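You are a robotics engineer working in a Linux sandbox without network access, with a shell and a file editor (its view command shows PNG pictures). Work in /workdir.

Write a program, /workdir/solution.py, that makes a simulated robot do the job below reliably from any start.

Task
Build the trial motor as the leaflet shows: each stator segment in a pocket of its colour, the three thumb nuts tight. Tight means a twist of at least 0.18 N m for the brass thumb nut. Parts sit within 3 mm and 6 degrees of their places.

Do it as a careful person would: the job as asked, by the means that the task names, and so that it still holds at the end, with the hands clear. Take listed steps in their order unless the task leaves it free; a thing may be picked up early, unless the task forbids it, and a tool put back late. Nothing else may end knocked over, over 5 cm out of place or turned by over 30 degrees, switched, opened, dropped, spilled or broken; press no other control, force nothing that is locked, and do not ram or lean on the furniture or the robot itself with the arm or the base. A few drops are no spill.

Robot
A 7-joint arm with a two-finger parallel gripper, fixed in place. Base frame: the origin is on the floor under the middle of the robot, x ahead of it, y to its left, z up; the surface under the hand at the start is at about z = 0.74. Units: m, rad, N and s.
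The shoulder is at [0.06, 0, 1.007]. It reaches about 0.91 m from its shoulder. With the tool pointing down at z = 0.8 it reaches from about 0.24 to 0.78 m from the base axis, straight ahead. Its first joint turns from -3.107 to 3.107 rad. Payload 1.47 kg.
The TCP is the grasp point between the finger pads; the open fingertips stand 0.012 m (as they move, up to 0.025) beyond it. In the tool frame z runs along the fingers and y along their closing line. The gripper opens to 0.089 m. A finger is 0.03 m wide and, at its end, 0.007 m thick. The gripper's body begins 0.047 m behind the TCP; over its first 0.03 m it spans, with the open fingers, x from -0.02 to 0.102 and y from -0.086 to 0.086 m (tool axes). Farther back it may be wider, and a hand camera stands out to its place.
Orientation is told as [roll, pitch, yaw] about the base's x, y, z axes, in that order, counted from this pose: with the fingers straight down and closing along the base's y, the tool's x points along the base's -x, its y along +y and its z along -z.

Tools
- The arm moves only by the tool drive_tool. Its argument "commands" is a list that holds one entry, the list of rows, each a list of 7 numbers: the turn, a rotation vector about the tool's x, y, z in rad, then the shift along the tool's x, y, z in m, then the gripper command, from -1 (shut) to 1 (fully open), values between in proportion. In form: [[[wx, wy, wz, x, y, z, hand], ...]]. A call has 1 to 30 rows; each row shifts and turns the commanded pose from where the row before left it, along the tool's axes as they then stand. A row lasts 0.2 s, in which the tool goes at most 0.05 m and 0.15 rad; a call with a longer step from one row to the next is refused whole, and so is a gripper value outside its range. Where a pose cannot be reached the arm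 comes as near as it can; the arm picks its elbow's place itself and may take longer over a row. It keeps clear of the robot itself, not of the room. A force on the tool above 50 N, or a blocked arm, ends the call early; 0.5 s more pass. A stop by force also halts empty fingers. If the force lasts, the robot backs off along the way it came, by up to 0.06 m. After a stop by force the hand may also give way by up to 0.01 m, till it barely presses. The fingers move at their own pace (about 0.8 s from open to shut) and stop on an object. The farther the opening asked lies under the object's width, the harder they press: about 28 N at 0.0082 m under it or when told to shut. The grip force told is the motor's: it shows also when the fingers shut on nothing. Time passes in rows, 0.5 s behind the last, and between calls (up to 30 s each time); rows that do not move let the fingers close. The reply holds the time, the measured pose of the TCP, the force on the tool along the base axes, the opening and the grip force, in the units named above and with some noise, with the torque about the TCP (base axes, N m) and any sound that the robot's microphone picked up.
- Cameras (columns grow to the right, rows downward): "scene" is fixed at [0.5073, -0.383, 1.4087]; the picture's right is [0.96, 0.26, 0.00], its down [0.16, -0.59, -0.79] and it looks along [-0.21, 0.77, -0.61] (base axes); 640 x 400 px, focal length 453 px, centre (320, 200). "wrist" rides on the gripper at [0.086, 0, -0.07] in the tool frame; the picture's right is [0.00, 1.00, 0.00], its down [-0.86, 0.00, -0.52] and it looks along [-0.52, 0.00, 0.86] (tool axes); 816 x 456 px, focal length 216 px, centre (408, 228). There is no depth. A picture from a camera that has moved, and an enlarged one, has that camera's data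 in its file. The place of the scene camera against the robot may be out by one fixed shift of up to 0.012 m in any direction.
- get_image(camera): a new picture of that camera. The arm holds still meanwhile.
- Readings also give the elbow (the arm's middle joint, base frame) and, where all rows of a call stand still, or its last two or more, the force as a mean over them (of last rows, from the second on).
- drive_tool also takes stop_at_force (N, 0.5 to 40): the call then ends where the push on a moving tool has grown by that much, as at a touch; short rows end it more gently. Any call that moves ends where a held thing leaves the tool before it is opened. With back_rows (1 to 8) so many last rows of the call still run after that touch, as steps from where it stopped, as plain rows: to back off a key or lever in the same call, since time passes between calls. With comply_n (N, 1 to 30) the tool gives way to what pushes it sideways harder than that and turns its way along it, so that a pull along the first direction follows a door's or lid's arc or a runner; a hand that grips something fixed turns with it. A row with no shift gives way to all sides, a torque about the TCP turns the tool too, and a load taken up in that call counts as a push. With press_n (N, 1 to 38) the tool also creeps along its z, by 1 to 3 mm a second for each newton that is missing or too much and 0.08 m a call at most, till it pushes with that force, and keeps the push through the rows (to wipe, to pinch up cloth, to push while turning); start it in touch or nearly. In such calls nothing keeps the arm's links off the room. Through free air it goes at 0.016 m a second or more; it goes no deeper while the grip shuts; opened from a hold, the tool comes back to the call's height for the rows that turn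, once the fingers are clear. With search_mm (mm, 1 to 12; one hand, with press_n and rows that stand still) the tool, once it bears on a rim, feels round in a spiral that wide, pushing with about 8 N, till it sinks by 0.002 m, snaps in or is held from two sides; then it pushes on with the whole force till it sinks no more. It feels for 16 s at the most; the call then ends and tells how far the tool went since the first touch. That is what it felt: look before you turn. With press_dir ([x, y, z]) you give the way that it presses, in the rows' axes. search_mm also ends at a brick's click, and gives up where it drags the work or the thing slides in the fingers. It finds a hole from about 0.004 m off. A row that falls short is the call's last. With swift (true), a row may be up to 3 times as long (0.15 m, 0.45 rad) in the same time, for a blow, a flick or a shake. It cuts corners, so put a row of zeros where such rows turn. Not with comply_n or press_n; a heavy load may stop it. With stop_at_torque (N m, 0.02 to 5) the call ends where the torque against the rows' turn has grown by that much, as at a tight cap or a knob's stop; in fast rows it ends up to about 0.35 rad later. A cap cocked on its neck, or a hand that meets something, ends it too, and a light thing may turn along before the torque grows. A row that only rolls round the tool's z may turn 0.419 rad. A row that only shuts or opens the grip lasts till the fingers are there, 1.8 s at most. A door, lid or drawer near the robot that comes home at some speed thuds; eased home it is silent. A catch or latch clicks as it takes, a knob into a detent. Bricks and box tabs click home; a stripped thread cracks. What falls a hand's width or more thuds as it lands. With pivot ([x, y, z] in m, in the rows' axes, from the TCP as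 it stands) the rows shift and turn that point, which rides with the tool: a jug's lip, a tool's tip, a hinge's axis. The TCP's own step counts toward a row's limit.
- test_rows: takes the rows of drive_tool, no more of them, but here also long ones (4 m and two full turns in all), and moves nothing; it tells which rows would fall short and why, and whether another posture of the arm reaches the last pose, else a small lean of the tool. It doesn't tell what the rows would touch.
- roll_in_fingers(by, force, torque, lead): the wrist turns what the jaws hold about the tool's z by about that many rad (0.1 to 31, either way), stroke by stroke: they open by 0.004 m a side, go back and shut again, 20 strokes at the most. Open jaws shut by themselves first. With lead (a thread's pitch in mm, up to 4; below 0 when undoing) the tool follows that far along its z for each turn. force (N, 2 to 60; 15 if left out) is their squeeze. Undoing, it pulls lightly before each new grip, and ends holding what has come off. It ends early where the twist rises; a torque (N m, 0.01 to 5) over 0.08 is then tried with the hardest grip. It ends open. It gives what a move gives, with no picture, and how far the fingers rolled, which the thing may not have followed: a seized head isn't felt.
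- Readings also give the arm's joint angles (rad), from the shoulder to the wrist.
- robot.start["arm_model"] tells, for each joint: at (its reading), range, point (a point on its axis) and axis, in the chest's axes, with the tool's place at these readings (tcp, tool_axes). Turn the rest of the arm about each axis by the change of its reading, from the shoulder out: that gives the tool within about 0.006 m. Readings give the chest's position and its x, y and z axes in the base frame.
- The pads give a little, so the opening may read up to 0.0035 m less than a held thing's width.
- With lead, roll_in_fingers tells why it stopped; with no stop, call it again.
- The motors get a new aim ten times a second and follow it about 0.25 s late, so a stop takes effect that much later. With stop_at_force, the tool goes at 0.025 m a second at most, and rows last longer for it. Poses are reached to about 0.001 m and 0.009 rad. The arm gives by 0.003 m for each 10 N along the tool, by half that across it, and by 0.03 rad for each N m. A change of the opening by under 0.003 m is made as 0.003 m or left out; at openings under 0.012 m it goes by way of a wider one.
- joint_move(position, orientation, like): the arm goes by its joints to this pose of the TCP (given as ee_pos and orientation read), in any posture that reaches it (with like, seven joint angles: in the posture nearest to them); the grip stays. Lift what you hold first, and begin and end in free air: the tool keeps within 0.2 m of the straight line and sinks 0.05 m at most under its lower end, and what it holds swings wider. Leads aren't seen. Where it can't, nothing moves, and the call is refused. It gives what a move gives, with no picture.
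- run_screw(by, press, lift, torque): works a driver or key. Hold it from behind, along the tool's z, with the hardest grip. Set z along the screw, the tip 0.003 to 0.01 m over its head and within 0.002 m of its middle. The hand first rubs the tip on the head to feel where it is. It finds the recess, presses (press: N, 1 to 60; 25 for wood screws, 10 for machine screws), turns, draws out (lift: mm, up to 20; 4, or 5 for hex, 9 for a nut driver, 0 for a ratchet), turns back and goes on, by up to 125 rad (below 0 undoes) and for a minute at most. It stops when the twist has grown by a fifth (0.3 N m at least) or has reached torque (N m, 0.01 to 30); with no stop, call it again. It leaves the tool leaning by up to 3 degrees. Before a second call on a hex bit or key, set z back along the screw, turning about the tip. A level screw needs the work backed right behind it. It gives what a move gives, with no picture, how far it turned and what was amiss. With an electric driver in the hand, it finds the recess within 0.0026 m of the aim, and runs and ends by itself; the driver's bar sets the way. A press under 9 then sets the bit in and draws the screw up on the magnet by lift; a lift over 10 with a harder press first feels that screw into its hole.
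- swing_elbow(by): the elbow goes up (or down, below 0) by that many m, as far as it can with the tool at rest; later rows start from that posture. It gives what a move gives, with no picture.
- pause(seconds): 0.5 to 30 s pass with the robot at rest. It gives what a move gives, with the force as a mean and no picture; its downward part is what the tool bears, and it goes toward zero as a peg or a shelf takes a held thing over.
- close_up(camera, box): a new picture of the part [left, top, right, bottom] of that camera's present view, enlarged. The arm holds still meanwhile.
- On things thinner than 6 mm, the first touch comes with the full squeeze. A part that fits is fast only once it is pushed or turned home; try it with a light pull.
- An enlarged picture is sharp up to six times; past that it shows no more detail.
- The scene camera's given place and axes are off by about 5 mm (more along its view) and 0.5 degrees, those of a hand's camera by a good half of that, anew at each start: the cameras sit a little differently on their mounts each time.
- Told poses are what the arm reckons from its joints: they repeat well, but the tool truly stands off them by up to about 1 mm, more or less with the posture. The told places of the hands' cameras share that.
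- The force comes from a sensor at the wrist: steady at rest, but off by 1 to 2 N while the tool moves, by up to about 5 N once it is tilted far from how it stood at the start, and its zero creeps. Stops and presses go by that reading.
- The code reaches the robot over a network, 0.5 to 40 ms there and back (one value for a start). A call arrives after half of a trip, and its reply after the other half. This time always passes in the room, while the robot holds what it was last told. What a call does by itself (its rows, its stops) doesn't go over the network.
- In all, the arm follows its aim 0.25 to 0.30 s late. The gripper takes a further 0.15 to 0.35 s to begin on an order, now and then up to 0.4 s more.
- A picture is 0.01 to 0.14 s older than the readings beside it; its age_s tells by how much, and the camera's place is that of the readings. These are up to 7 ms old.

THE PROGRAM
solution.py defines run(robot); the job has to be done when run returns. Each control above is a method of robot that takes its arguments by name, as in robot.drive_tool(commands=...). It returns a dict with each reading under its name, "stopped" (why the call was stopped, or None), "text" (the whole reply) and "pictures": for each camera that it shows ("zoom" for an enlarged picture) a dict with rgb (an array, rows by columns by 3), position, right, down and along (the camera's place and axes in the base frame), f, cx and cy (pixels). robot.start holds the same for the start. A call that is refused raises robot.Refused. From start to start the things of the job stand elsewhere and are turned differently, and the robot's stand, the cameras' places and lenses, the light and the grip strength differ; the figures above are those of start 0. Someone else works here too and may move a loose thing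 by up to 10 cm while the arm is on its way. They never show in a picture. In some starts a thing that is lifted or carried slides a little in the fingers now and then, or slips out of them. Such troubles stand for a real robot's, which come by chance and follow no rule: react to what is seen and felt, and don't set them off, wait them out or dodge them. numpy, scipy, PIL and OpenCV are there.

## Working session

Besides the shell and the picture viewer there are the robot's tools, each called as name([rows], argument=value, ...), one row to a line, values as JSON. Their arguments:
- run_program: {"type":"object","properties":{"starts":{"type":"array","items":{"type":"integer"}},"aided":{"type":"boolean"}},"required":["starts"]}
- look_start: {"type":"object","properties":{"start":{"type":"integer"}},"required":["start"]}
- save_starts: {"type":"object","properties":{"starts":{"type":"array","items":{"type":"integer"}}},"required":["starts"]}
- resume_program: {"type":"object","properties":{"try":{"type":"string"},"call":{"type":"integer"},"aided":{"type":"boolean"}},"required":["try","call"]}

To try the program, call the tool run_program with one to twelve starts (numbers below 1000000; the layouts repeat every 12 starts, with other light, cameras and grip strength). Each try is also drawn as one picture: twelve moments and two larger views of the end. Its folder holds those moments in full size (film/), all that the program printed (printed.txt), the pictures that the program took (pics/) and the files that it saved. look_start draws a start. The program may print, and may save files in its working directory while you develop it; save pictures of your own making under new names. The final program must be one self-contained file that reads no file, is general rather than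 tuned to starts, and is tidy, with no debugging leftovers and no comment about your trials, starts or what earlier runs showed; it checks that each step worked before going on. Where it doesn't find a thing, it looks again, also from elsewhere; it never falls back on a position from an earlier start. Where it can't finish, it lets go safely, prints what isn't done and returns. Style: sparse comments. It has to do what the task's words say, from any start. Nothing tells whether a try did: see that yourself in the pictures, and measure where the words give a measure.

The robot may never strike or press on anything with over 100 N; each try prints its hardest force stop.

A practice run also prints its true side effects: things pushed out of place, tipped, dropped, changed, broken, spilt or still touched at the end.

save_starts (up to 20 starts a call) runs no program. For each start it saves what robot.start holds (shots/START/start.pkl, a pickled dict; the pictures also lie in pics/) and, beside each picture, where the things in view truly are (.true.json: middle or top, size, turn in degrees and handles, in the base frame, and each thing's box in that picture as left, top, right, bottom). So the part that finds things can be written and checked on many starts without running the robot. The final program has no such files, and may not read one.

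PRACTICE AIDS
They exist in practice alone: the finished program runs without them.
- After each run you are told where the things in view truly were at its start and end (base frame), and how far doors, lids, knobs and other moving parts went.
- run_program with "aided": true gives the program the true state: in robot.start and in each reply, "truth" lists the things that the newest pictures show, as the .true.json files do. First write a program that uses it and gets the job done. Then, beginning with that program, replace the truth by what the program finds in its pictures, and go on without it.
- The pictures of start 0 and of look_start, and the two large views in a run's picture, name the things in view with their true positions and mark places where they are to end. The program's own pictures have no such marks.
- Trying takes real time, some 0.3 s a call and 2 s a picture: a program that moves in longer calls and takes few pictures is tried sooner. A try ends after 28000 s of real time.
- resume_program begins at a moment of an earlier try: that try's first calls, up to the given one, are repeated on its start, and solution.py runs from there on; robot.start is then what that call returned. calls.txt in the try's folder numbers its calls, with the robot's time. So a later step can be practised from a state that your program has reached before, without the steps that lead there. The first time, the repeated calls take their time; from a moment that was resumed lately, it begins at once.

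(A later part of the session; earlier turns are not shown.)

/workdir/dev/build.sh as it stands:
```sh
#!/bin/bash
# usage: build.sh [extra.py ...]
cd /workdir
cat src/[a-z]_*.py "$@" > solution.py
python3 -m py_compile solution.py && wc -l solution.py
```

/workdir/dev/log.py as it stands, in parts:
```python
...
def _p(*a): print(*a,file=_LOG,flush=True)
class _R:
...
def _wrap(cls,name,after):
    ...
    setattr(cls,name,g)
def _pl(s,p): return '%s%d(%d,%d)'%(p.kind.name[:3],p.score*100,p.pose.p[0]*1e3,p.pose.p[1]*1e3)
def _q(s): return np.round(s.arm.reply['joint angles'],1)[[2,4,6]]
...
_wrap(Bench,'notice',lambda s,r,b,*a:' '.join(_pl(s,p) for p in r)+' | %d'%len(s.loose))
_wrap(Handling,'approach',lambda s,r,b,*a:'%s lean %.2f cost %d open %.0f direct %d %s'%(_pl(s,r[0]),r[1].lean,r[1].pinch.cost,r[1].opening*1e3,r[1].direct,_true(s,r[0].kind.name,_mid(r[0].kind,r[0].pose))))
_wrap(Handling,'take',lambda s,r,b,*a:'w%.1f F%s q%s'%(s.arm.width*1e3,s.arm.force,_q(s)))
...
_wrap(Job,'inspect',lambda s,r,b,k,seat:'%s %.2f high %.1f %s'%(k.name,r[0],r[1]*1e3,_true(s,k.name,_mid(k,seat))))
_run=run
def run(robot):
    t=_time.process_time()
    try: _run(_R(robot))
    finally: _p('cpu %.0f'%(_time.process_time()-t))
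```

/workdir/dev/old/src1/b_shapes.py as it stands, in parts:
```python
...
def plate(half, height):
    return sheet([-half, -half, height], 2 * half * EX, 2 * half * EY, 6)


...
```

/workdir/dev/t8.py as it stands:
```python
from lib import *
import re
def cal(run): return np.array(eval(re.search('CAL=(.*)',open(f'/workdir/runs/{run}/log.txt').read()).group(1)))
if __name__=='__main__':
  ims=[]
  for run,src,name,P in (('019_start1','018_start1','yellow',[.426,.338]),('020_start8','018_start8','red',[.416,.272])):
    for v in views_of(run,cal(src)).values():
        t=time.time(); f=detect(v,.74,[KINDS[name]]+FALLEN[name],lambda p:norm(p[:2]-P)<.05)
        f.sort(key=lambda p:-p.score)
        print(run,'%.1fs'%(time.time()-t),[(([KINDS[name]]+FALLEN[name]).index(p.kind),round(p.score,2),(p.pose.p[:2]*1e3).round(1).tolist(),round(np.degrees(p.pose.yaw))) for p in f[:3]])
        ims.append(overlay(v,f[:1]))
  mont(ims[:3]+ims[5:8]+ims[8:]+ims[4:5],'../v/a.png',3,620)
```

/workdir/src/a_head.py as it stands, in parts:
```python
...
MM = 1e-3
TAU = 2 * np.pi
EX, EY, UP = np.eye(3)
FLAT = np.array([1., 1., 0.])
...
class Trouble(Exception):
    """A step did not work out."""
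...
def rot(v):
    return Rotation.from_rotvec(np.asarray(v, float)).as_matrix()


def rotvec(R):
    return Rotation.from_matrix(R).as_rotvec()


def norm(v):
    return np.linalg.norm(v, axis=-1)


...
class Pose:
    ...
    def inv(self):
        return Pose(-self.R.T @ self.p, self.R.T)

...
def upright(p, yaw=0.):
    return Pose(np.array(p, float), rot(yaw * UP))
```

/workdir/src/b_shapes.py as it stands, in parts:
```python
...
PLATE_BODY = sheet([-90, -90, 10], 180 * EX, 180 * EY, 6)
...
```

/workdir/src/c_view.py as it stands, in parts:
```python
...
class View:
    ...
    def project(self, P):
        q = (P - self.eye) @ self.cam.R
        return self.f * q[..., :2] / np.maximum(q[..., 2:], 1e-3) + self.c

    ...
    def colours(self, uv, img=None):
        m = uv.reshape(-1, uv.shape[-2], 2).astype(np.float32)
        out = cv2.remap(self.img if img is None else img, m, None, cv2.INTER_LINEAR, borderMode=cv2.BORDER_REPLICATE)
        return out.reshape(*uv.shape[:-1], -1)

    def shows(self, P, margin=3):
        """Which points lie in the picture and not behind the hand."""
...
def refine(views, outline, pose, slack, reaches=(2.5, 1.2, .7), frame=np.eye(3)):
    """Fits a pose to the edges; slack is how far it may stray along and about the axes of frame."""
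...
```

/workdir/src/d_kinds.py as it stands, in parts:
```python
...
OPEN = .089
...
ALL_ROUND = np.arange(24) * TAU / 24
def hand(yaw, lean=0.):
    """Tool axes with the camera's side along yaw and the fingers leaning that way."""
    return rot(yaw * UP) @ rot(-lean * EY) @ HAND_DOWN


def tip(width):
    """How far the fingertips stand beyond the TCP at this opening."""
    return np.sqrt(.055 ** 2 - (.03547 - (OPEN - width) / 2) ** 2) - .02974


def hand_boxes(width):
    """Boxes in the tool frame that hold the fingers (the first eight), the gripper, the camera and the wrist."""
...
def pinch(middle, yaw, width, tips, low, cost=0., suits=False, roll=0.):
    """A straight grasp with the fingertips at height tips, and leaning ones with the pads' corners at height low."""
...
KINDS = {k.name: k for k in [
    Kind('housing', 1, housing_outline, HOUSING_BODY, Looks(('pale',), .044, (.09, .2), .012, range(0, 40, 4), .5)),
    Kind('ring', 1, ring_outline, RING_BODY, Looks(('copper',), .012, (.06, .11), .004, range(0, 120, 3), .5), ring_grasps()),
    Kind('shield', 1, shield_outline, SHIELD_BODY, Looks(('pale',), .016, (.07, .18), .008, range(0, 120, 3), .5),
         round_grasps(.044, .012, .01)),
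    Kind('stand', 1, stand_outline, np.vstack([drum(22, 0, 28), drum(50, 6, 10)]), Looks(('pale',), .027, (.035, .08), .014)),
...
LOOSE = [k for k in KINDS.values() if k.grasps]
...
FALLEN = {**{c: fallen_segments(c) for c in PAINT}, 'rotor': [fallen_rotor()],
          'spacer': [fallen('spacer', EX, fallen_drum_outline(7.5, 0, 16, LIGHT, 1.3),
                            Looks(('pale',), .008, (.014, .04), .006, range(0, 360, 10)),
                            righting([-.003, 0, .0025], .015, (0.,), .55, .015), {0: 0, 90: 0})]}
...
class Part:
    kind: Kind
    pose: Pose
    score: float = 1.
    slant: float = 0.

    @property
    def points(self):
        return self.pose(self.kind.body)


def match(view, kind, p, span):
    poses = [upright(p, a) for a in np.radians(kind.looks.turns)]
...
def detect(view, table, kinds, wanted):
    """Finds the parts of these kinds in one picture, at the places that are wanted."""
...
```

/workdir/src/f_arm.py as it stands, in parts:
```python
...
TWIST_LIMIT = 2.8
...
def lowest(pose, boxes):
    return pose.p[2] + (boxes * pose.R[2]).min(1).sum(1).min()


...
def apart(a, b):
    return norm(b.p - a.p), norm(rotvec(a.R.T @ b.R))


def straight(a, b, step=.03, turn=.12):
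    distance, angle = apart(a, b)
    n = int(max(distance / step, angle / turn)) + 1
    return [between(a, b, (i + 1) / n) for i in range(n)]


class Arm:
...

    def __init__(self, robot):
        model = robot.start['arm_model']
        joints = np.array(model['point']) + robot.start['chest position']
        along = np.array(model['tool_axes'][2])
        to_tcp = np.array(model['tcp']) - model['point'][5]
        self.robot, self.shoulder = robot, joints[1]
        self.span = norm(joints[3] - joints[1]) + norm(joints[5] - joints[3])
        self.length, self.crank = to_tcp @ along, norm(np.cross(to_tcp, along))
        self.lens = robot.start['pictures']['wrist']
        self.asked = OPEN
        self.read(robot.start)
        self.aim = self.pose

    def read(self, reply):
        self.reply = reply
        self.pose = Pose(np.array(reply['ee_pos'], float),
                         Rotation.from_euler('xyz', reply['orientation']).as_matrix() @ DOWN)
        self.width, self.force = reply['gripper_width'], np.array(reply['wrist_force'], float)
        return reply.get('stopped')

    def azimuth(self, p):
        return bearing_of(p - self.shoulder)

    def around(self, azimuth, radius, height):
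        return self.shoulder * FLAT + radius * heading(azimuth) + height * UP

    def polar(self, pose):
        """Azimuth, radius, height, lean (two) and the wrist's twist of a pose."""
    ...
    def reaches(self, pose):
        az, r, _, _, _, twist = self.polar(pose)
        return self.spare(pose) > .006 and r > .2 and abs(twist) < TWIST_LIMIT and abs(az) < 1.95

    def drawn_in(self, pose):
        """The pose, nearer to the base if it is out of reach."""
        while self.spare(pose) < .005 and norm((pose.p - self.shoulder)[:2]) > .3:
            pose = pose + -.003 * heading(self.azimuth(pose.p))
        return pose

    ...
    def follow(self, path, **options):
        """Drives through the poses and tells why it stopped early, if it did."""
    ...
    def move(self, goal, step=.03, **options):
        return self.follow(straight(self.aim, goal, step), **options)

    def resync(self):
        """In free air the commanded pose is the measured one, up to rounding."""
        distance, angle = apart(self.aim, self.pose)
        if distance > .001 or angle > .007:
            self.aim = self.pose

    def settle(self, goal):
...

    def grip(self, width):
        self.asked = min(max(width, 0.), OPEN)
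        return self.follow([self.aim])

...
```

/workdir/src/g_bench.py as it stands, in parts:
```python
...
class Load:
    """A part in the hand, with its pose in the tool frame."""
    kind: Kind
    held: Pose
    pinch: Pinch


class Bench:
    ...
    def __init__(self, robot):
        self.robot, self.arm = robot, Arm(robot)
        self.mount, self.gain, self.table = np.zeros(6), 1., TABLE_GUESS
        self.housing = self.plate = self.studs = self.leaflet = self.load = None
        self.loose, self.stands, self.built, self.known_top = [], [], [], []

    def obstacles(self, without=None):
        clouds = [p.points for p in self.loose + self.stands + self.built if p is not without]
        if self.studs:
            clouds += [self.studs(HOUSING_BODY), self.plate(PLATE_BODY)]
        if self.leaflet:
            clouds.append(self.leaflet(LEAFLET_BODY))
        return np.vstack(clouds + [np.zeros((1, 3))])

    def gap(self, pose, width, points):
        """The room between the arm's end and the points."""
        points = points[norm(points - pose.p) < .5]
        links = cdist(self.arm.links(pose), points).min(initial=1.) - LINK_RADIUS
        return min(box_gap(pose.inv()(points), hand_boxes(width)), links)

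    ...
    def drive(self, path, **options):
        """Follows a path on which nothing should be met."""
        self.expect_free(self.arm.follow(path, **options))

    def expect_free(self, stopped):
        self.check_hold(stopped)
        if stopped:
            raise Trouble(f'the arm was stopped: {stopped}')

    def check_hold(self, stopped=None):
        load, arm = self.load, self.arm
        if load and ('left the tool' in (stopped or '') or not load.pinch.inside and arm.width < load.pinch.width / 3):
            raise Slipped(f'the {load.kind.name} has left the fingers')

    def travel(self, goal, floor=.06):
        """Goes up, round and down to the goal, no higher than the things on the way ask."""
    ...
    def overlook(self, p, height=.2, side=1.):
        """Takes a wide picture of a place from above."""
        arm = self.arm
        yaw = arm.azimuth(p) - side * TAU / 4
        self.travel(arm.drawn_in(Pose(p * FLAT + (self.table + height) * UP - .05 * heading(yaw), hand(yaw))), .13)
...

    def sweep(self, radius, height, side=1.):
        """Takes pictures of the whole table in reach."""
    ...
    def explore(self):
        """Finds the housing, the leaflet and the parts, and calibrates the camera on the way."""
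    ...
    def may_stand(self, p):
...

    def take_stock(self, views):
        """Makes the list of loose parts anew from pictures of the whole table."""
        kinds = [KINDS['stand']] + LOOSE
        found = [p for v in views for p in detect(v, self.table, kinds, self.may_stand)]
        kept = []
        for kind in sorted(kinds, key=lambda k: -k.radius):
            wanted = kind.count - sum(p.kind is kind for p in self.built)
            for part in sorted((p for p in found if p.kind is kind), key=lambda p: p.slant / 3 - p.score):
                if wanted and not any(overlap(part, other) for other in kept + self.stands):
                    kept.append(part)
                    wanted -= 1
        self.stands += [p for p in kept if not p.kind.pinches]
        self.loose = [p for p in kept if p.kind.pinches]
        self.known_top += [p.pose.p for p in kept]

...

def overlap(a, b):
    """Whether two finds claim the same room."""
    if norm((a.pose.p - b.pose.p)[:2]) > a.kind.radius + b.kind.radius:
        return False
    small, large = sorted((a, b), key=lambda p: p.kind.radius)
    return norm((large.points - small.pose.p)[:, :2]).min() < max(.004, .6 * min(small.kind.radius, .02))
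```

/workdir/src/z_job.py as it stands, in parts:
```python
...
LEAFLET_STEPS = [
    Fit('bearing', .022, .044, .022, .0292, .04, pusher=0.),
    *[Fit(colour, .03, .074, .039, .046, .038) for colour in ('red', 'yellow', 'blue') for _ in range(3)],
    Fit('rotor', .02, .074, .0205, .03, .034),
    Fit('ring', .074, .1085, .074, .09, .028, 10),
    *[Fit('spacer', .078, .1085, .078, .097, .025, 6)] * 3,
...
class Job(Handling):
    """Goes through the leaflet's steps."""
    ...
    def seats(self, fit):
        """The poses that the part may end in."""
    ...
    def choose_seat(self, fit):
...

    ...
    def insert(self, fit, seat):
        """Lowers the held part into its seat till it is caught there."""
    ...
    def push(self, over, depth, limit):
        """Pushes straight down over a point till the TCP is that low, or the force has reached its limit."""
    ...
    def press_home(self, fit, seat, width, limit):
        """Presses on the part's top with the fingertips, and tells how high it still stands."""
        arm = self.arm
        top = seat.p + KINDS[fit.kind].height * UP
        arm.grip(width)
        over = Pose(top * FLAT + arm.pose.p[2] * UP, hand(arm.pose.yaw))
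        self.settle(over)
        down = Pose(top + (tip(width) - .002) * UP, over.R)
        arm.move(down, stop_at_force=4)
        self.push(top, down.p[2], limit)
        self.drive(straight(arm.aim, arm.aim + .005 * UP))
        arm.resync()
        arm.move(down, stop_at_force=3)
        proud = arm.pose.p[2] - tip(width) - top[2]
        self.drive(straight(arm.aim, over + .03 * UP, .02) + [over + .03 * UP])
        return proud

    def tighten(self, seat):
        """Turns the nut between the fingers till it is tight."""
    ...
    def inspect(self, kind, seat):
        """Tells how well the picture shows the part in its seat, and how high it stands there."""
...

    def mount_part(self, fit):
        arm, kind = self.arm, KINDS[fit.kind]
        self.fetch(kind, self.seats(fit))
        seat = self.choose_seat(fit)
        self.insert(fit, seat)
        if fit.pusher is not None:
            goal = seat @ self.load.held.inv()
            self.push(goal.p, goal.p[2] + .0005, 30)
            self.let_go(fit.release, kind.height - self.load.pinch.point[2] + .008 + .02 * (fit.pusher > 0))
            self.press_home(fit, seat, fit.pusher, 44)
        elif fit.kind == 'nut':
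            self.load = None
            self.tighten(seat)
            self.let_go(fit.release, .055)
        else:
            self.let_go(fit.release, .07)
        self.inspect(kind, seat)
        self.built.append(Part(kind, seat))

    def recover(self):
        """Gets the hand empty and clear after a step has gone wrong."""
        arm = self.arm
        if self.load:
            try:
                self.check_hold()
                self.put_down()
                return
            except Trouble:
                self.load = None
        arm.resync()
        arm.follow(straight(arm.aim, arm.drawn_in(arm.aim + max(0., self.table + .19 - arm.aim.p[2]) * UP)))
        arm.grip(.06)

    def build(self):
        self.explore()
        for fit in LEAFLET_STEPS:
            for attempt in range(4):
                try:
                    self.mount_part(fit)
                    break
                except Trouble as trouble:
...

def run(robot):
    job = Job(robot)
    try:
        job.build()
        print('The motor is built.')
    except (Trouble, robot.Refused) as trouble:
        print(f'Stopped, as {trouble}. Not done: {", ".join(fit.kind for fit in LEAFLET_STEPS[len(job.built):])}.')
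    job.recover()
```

```bash
cd /workdir; python3 - <<'E'
s=open('src/a_head.py').read()
s=s.replace('''    return Pose(np.array(p, float), rot(yaw * UP))
''','''    return Pose(np.array(p, float), rot(yaw * UP))


ORIGIN = upright([0, 0, 0])
''')
open('src/a_head.py','w').write(s)

s=open('src/f_arm.py').read()
s=s.replace("abs(twist) < TWIST_LIMIT and","abs(twist) + pose.tilt < TWIST_LIMIT and")
s=s.replace('''    def grip(self, width):''','''    def straighten(self):
        """Brings the elbow back over the line to the hand, which stays where it is."""
        q = self.reply['joint angles']
        az, *_, twist = self.polar(self.pose)
        self.read(self.robot.joint_move(position=self.reply['ee_pos'], orientation=self.reply['orientation'],
                                        like=[float(a) for a in (az, q[1], 0, q[3], 0, q[5], twist)]))
        self.aim = self.pose

    def grip(self, width):''')
open('src/f_arm.py','w').write(s)

s=open('src/d_kinds.py').read()
s=s.replace('''    @property
    def points(self):''','''    @property
    def rank(self):
        return KINDS[self.kind.name].radius

    @property
    def points(self):''')
open('src/d_kinds.py','w').write(s)

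s=open('src/g_bench.py').read()
s=s.replace("    pinch: Pinch\n","    grasp: Grasp\n").replace("load.pinch","load.grasp")
s=s.replace("        self.loose, self.stands, self.built, self.known_top = [], [], [], []\n","        self.loose, self.stands, self.built, self.known_top, self.may_lie = [], [], [], [], set()\n")
s=s.replace('''    def expect_free(self, stopped):
        self.check_hold(stopped)
        if stopped:''','''    def expect_free(self, stopped):
        self.check_hold(stopped)
        if stopped:''')
i=s.index('    def take_stock'); j=s.index('def overlap')
s=s[:i]+'''    def missing(self, name, parts=()):
        return KINDS[name].count - sum(p.kind.name == name for p in [*self.built, *parts])

    def lying_parts(self, view, standing, wanted):
        sure = [p for p in standing if p.score > .78]
        kinds = [k for name in self.may_lie if self.missing(name) for k in FALLEN.get(name, ())]
        return detect(view, self.table, kinds, lambda p: wanted(p) and all(norm(p - s.pose.p) > s.rank for s in sure))

    def take_stock(self, views):
        """Makes the list of loose parts anew from pictures of the whole table."""
        def best(found):
            kept = []
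            for part in sorted(found, key=lambda p: (-p.rank, p.slant / 3 - p.score)):
                if self.missing(part.kind.name, kept) and not any(overlap(part, other) for other in kept):
                    kept.append(part)
            return kept
        found = [p for v in views for p in detect(v, self.table, [KINDS['stand']] + LOOSE, self.may_stand)]
        standing = best(found)
        self.may_lie |= {k.name for k in LOOSE if self.missing(k.name, standing)}
        kept = best(found + [p for v in views for p in self.lying_parts(v, standing, self.may_stand)])
        self.stands = [p for p in kept if not p.kind.grasps] or self.stands
        self.loose = [p for p in kept if p.kind.grasps]
        self.known_top += [p.pose.p for p in kept]

    def notice(self, view, near, within):
        """Brings the list of loose parts up to date round a place, and gives those that the picture shows."""
        def wanted(p):
            return norm((p - near)[:2]) < within and self.may_stand(p)
        for part in self.loose[:]:
            top = part.points[part.kind.body[:, 2] > part.kind.looks.face - .006]
            shown = view.shows(top)
            bare = view.colours(view.project(top), view.masks['table'].astype(np.float32))[shown]
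            if shown.mean() > .6 and wanted(part.pose.p) and bare.mean() > .85:
                self.loose.remove(part)
        found, seen = detect(view, self.table, [k for k in LOOSE if self.missing(k.name)], wanted), []
        for part in sorted(found + self.lying_parts(view, found, wanted), key=lambda p: (-p.rank, -p.score)):
            clash = [other for other in self.loose + self.stands if overlap(part, other)]
            if not any(other in seen or other.rank > part.rank + MM for other in clash):
                self.loose = [other for other in self.loose if other not in clash] + [part]
                seen.append(part)
        return seen


'''+s[j:]
open('src/g_bench.py','w').write(s)
E
cat > src/h_handling.py <<'E'
# ---------------------------------------------------------------- taking and putting down

def cramped(gap):
    return 1500 * max(0., .006 - gap) + 30 * (gap < .0005)


class Handling(Bench):
    """Plans grasps, takes parts up and puts them down."""

    def __init__(self, robot):
        super().__init__(robot)
        self.tried, self.searches = [], 0

    def strain(self, pose):
        """The cost of turning the wrist to a pose and of holding it there."""
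        twist = self.arm.polar(pose)[5]
        return (.2 * abs(twist - self.arm.polar(self.arm.pose)[5]) + 3 * max(0., abs(twist) + pose.tilt - 2.3)
                + 2 * pose.tilt * abs(twist))

    def plan_grasp(self, part, seats):
        """Gives the cheapest grasp on a part, with its cost."""
        arm, kind, options = self.arm, part.kind, []
        for grasp in kind.grasps:
            pose = part.pose @ grasp.pose
            if arm.reaches(pose) and arm.reaches(pose + .03 * UP):
                on_part = (kind.rest or ORIGIN).inv() @ grasp.pose
                suits = grasp.suits and any(arm.reaches(seat @ on_part) for seat in seats)
                detour = 0 if suits else 3 if grasp.rights or not kind.rest else 8
                failures = sum(d < .01 and a < .2 for d, a in (apart(pose, t) for t in self.tried))
                options.append((grasp.cost + detour + 2 * failures + self.strain(pose), replace(grasp, suits=suits), pose))
        points, best = self.obstacles(part), (np.inf, None)
        for cost, grasp, pose in sorted(options, key=lambda o: o[0]):
            for extra, play in ((0, .016), (1, .008)):
                if cost + extra < best[0]:
                    opening = grasp.width + (-.011 if grasp.inside else play)
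                    total = cost + extra + cramped(min(self.gap(pose + h * UP, opening, points) for h in (0, .025)))
                    if total < best[0]:
                        best = (total, replace(grasp, opening=opening))
        return best

    def over(self, part, grasp, room):
        """The pose above a grasp at which the fingers are that far over the part's top."""
        goal = part.pose @ grasp.pose
        return goal + (part.points[:, 2].max() - lowest(goal, hand_boxes(grasp.width)[:1]) + room) * UP

    def approach(self, name, seats):
        """Goes over a part of this name, and looks till it is seen where the hand is."""
        part = None
        for _ in range(8):
            choice = [part] if part else [p for p in self.loose if p.kind.name == name]
            if not choice:
                self.look_for(name)
                continue
            (_, grasp), chosen = min(((self.plan_grasp(p, seats), p) for p in choice), key=lambda o: o[0][0])
            if grasp is None:
                raise Trouble(f'the {name} is out of reach')
            hover, place = self.arm.drawn_in(self.over(chosen, grasp, .045)), chosen.pose.p
            distance, angle = apart(self.arm.pose, hover)
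            if part and distance < .012 and angle < .4:
                return part, grasp
            self.arm.asked = grasp.opening
            self.travel(hover)
            seen = self.notice(self.view(place + chosen.kind.looks.face * UP, 1.8), place, .13)
            self.loose = [p for p in self.loose if p is not chosen]
            seen = [p for p in seen if p.kind.name == name]
            part = next((p for p in seen if norm(p.pose.p - place) < .012), None)
            if not seen:
                self.look_round(name, place)
        raise Trouble(f'the {name} is not found')

    def look_round(self, name, place):
        """Looks for a part, standing or fallen, near a place."""
        self.may_lie.add(name)
        self.arm.asked = OPEN
        for side in (1, -1) if self.arm.polar(self.arm.pose)[5] > 0 else (-1, 1):
            if any(p.kind.name == name for p in self.notice(self.overlook(place, side), place, .22)):
                return

    def look_for(self, name):
        """Looks over the whole table, from another side each time."""
        self.searches += 1
        self.may_lie.add(name)
        self.arm.asked = OPEN
        radius, height, side = ((.6, .27, -1), (.45, .27, 1), (.62, .31, 1), (.4, .31, -1))[self.searches % 4]
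        self.take_stock(self.sweep(radius, height, side))

    def take(self, part, grasp):
        arm, kind = self.arm, part.kind
        goal, over = part.pose @ grasp.pose, self.over(part, grasp, .008)
        self.tried.append(goal)
        arm.asked = grasp.opening
        self.drive(straight(arm.aim, over) + [over])
        self.settle(over)
        if arm.move(goal, stop_at_force=5) and arm.pose.p[2] > goal.p[2] + .002:
            raise Trouble(f'the fingers met something on the way to the {kind.name}')
        arm.grip(grasp.width + .016 if grasp.inside else 0.)
        if not grasp.inside and not -.006 < arm.width - grasp.width < .004 + .001 * grasp.cost:
            arm.grip(grasp.opening)
            raise Trouble(f'the {kind.name} is not between the fingers')
        planned, actual = grasp.pose.inv(), arm.pose.inv() @ part.pose
        between_tips = grasp.pose([0, 0, tip(grasp.width)])
        R = rot(rotvec(actual.R @ planned.R.T) * EY) @ planned.R
        self.load = Load(kind, Pose(actual(between_tips) * (1 - EY) - R @ between_tips, R), grasp)
        if kind.rest and (grasp.suits or grasp.rights):
            self.load = Load(KINDS[kind.name], self.load.held @ kind.rest, grasp)
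        self.loose.remove(part)
        self.drive(straight(arm.aim, arm.drawn_in(over), .012))

    def fetch(self, name, seats):
        """Takes a part in a grasp that suits its seat, first putting it where that is possible."""
        for _ in range(6):
            part, grasp = self.approach(name, seats)
            self.take(part, grasp)
            if grasp.suits:
                return
            self.put_down()
        raise Trouble(f'no good hold on the {name} is found')

    def attitudes(self, azimuth):
        """The hand's orientations in which the held part can be put down, with their costs."""
        load = self.load
        if load.grasp.rights:
            return [(hand(azimuth + t, lean), 2 * (max(load.grasp.rights) - lean))
                    for lean in load.grasp.rights for t in (0, -.4, .4, -.8, .8)]
        if load.kind.rest:
            yaws = azimuth + ALL_ROUND[::2]
        else:
            twists = (0., -.4, .4) if load.held.tilt > .2 else (-TAU / 4, TAU / 4)
            yaws = azimuth - np.array(twists) - load.held.inv().yaw
        return [(rot(a * UP) @ load.held.R.T, 0.) for a in yaws]

    def free_place(self):
        """A pose for the held part on a bare spot of the table, from where it is easy to take."""
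        arm, load, points = self.arm, self.load, self.obstacles()
        hull = ConvexHull(np.array(self.known_top + list(self.plate(PLATE_BODY)))[:, :2]).equations
        spots = np.array([arm.around(az, r, self.table) for az in np.arange(-.6, 1.8, .05) for r in np.arange(.36, .69, .025)])
        outside = (spots[:, :2] @ hull[:, :2].T + hull[:, 2]).max(1)
        room = cKDTree(points[:, :2]).query(spots[:, :2])[0] - min(load.kind.radius, .055)
        costs = 3 * norm(spots - arm.pose.p) + 60 * np.maximum(0, .045 - room) + 40 * np.maximum(0, outside + .03)
        onward = [g for g in load.kind.grasps if load.kind.rest and (g.suits or g.rights)]
        best = (np.inf, None)
        for i in np.argsort(costs)[:80]:
            for R, cost in self.attitudes(arm.azimuth(spots[i])) if costs[i] < best[0] else ():
                body = load.kind.body @ (R @ load.held.R).T
                place = Pose(spots[i] - body.min(0) - np.ptp(body, axis=0) * FLAT / 2, R @ load.held.R)
                pose = place @ load.held.inv()
                cost += costs[i] + self.strain(pose)
                if cost < best[0] and arm.reaches(pose):
                    cost += cramped(self.gap(pose, load.grasp.width + .02, points) - .004)
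                    cost += cramped(cKDTree(place(load.kind.body)).query(points, distance_upper_bound=.03)[0].min() - .01)
                    if onward and cost < best[0]:
                        cost += min([8] + [self.strain(place @ g.pose) + cramped(self.gap(place @ g.pose, g.width + .016, points) - .004)
                                           for g in onward if arm.reaches(place @ g.pose)])
                    best = min(best, (cost, place), key=lambda o: o[0])
        if best[1] is None:
            raise Trouble('there is no room to put the part down')
        return best[1]

    def put_down(self):
        arm, load = self.arm, self.load
        place = self.free_place()
        goal = place @ load.held.inv()
        self.travel(goal + .02 * UP)
        self.settle(goal + .02 * UP)
        self.check_hold(arm.move(goal + -.001 * UP, stop_at_force=4))
        self.let_go(load.grasp.width + (-.011 if load.grasp.inside else .02), load.kind.height + .01)
        self.loose.append(Part(load.kind, upright(place.p * FLAT + self.table * UP, place.yaw)))

    def rise(self, height):
        """Lifts the empty hand straight up."""
        arm = self.arm
        arm.resync()
        goal = arm.drawn_in(arm.aim + height * UP)
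        for _ in range(3):
            stopped = arm.follow(straight(arm.aim, goal, .02) + [goal])
            if 'left the tool' not in (stopped or ''):
                return self.expect_free(stopped)

    def let_go(self, opening, height):
        self.load = None
        self.arm.grip(opening)
        self.rise(height)

    def measure_load(self):
        """Sees how the part lies in the fingers now."""
        arm, load = self.arm, self.load
        outline, believed = load.kind.outline, arm.pose @ load.held
        view = self.view(believed([0, 0, load.kind.looks.face]), 1.7 if load.kind.radius > .05 else 2.5)
        slack = (.003, .002, .003, .02, .08, .04) if load.grasp.inside else (.002, .0006, .0003, .003, .004, .02)
        score, pose = refine([view], outline, believed, slack, (2.5, 2, 1.2, .7, .7), arm.pose.R)
        if score > .4:
            load.held = arm.pose.inv() @ pose
        return score


E
python3 - <<'E'
s=open('/workdir/src/z_job.py').read()
s=s.replace('''    def __init__(self, robot):
        super().__init__(robot)
        self.fresh, self.searches = [], 0

''','')
s=s.replace('''        self.drive(straight(arm.aim, arm.aim + .005 * UP))
        arm.resync()
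        arm.move(down, stop_at_force=3)
        proud = arm.pose.p[2] - tip(width) - top[2]
        self.drive(straight(arm.aim, over + .03 * UP, .02) + [over + .03 * UP])
''','''        self.rise(.005)
        arm.move(down, stop_at_force=3)
        proud = arm.pose.p[2] - tip(width) - top[2]
        self.rise(.06)
''')
i=s.index('    def mount_part'); j=s.index('def run(robot)')
s=s[:i]+'''    def mount_part(self, fit):
        arm, kind = self.arm, KINDS[fit.kind]
        if max(abs(arm.reply['joint angles'][i]) for i in (2, 4)) > .45:
            self.travel(Pose(self.housing.p + .27 * UP, hand(arm.pose.yaw)))
            arm.straighten()
        self.fetch(fit.kind, self.seats(fit))
        seat = self.choose_seat(fit)
        self.insert(fit, seat)
        if fit.pusher is not None:
            goal = seat @ self.load.held.inv()
            self.push(goal.p, goal.p[2] + .0005, 30)
            self.let_go(fit.release, .015 + .02 * (fit.pusher > 0))
            self.press_home(fit, seat, fit.pusher, 44)
        elif fit.kind == 'nut':
            self.load = None
            self.tighten(seat)
            self.let_go(fit.release, .055)
        else:
            self.let_go(fit.release, .07)
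        self.inspect(kind, seat)
        self.built.append(Part(kind, seat))

    def recover(self):
        """Gets the hand empty and clear after a step has gone wrong, and looks for a part that has slipped out."""
        arm = self.arm
        try:
            if self.load:
                self.check_hold(arm.reply.get('stopped'))
                self.put_down()
        except Slipped:
            name, place = self.load.kind.name, arm.pose.p
            self.load = None
            self.rise(max(0., self.table + .19 - arm.aim.p[2]))
            self.look_round(name, place)
        self.rise(max(0., self.table + .19 - arm.aim.p[2]))

    def build(self):
        self.explore()
        for fit in LEAFLET_STEPS[len(self.built):]:
            for attempt in range(8):
                try:
                    if attempt:
                        self.recover()
                    self.mount_part(fit)
                    break
                except Trouble as trouble:
                    print(f'Trying again, as {trouble}.')
            else:
                raise Trouble(f'the {fit.kind} could not be fitted')


'''+s[j:]
open('/workdir/src/z_job.py','w').write(s)
s=open('/workdir/dev/log.py').read()
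s=s.replace("'%s lean %.2f cost %d open %.0f direct %d %s'%(_pl(s,r[0]),r[1].lean,r[1].pinch.cost,r[1].opening*1e3,r[1].direct,","'%s lean %.2f tw %.1f cost %.1f open %.0f suits %d rights %s %s'%(_pl(s,r[0]),(r[0].pose@r[1].pose).tilt,s.arm.polar(r[0].pose@r[1].pose)[5],r[1].cost,r[1].opening*1e3,r[1].suits,r[1].rights,")
s=s.replace("return '%s%d(%d,%d)'%(p.kind.name[:3],","return '%s%d(%d,%d)'%(p.kind.name[:3]+('/%d/'%FALLEN[p.kind.name].index(p.kind) if p.kind.rest else ''),")
s=s.replace("_run=run\n",'''_wrap(Arm,'straighten',lambda s,r,b:None) if 0 else None
import json as _json
def _P(p): return None if p is None else np.r_[p.p,rotvec(p.R)].round(6).tolist()
def _U(v): return None if v is None else Pose(np.array(v[:3]),rot(v[3:]))
def _dump(s):
    L=lambda ps:[(p.kind.name,FALLEN[p.kind.name].index(p.kind) if p.kind.rest else -1,_P(p.pose)) for p in ps]
    d=dict(mount=s.mount.tolist(),gain=np.array(s.gain).tolist(),table=float(s.table),poses=[_P(x) for x in (s.housing,s.plate,s.studs,s.leaflet)],pockets=[_P(x) for x in s.pockets],colours=s.colours,loose=L(s.loose),stands=L(s.stands),built=L(s.built),top=np.round(s.known_top,3).tolist(),lie=list(s.may_lie),asked=float(s.arm.asked))
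    open('states.txt','a').write('%d %s\\n'%(s.robot.n,_json.dumps(d)))
def _restore(s):
    d=STATE; L=lambda ps:[Part(KINDS[n] if i<0 else FALLEN[n][i],_U(v)) for n,i,v in ps]
    s.mount,s.gain,s.table=np.array(d['mount']),np.array(d['gain']),d['table']; s.housing,s.plate,s.studs,s.leaflet=map(_U,d['poses'])
    s.pockets=[_U(x) for x in d['pockets']]; s.colours=d['colours']; s.loose,s.stands,s.built=L(d['loose']),L(d['stands']),L(d['built'])
    s.known_top=[np.array(x) for x in d['top']]; s.may_lie=set(d['lie']); s.arm.asked=d['asked']
_mp=Job.mount_part
def _mount(s,fit):
    _dump(s); _p('#%d ---- %s'%(s.robot.n,fit.kind))
    if len(s.built)>=STOP_AFTER: raise SystemExit
    return _mp(s,fit)
Job.mount_part=_mount
STATE=None; STOP_AFTER=99; FIRST=0
_run=run
''')
s=s.replace('''    try: _run(_R(robot))
''','''    r=_R(robot); r.n=FIRST
    if STATE:
        r.start['pictures']['wrist']={'f':215.6,'cx':408.,'cy':228.}; Job.explore=_restore
    try: _run(r)
    except SystemExit: pass
''')
open('/workdir/dev/log.py','w').write(s)
E
cat > dev/resume.sh <<'E'
#!/bin/bash
# usage: resume.sh run call [stop_after] [extra.py]: builds a solution that carries on from the state saved at that call
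cd /workdir
echo "STATE=_json.loads('''$(grep "^$2 " runs/$1/states.txt | tail -1 | cut -d' ' -f2-)'''); FIRST=$2; STOP_AFTER=${3:-99}" > /tmp/state.py
dev/build.sh dev/log.py /tmp/state.py $4
E
chmod +x dev/resume.sh; cd dev; python3 t8.py 2>&1 | sed 's/np.float64//g' | tail -20
```

```text
019_start1 0.6s [(1, (0.97), [425.9, 336.7], 149)]
019_start1 0.6s [(1, (0.91), [425.9, 337.4], 149)]
019_start1 1.1s [(1, (0.77), [426.0, 337.6], 149), (1, (0.75), [426.0, 337.6], 149)]
019_start1 1.2s [(1, (0.99), [426.0, 336.9], 149), (1, (0.99), [426.0, 336.9], 149)]
019_start1 0.6s [(1, (0.98), [426.2, 337.0], 149)]
020_start8 1.3s [(4, (0.91), [416.0, 270.1], 6), (4, (0.9), [416.0, 270.2], 5), (5, (0.68), [416.0, 270.1], -174)]
020_start8 1.3s [(4, (0.83), [415.9, 270.7], 5), (4, (0.83), [415.9, 270.7], 5), (5, (0.78), [416.0, 270.7], -175)]
020_start8 1.3s [(4, (0.85), [416.1, 270.7], 5), (4, (0.84), [416.1, 270.7], 5)]
020_start8 1.3s [(4, (0.93), [416.3, 270.6], 5), (4, (0.93), [416.3, 270.6], 5), (5, (0.74), [416.3, 270.6], -175)]
020_start8 1.2s [(4, (0.81), [416.3, 270.3], 5), (4, (0.8), [416.3, 270.3], 5)]
```

```bash
cd /workdir && ls && wc -l src/*.py
```

```text
__pycache__
dev
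pics
runs
shots
solution.py
src
start0
v
   89 src/a_head.py
  260 src/b_shapes.py
  164 src/c_view.py
  211 src/d_kinds.py
   51 src/e_calib.py
  158 src/f_arm.py
  252 src/g_bench.py
  195 src/h_handling.py
  182 src/z_job.py
 1562 total
```

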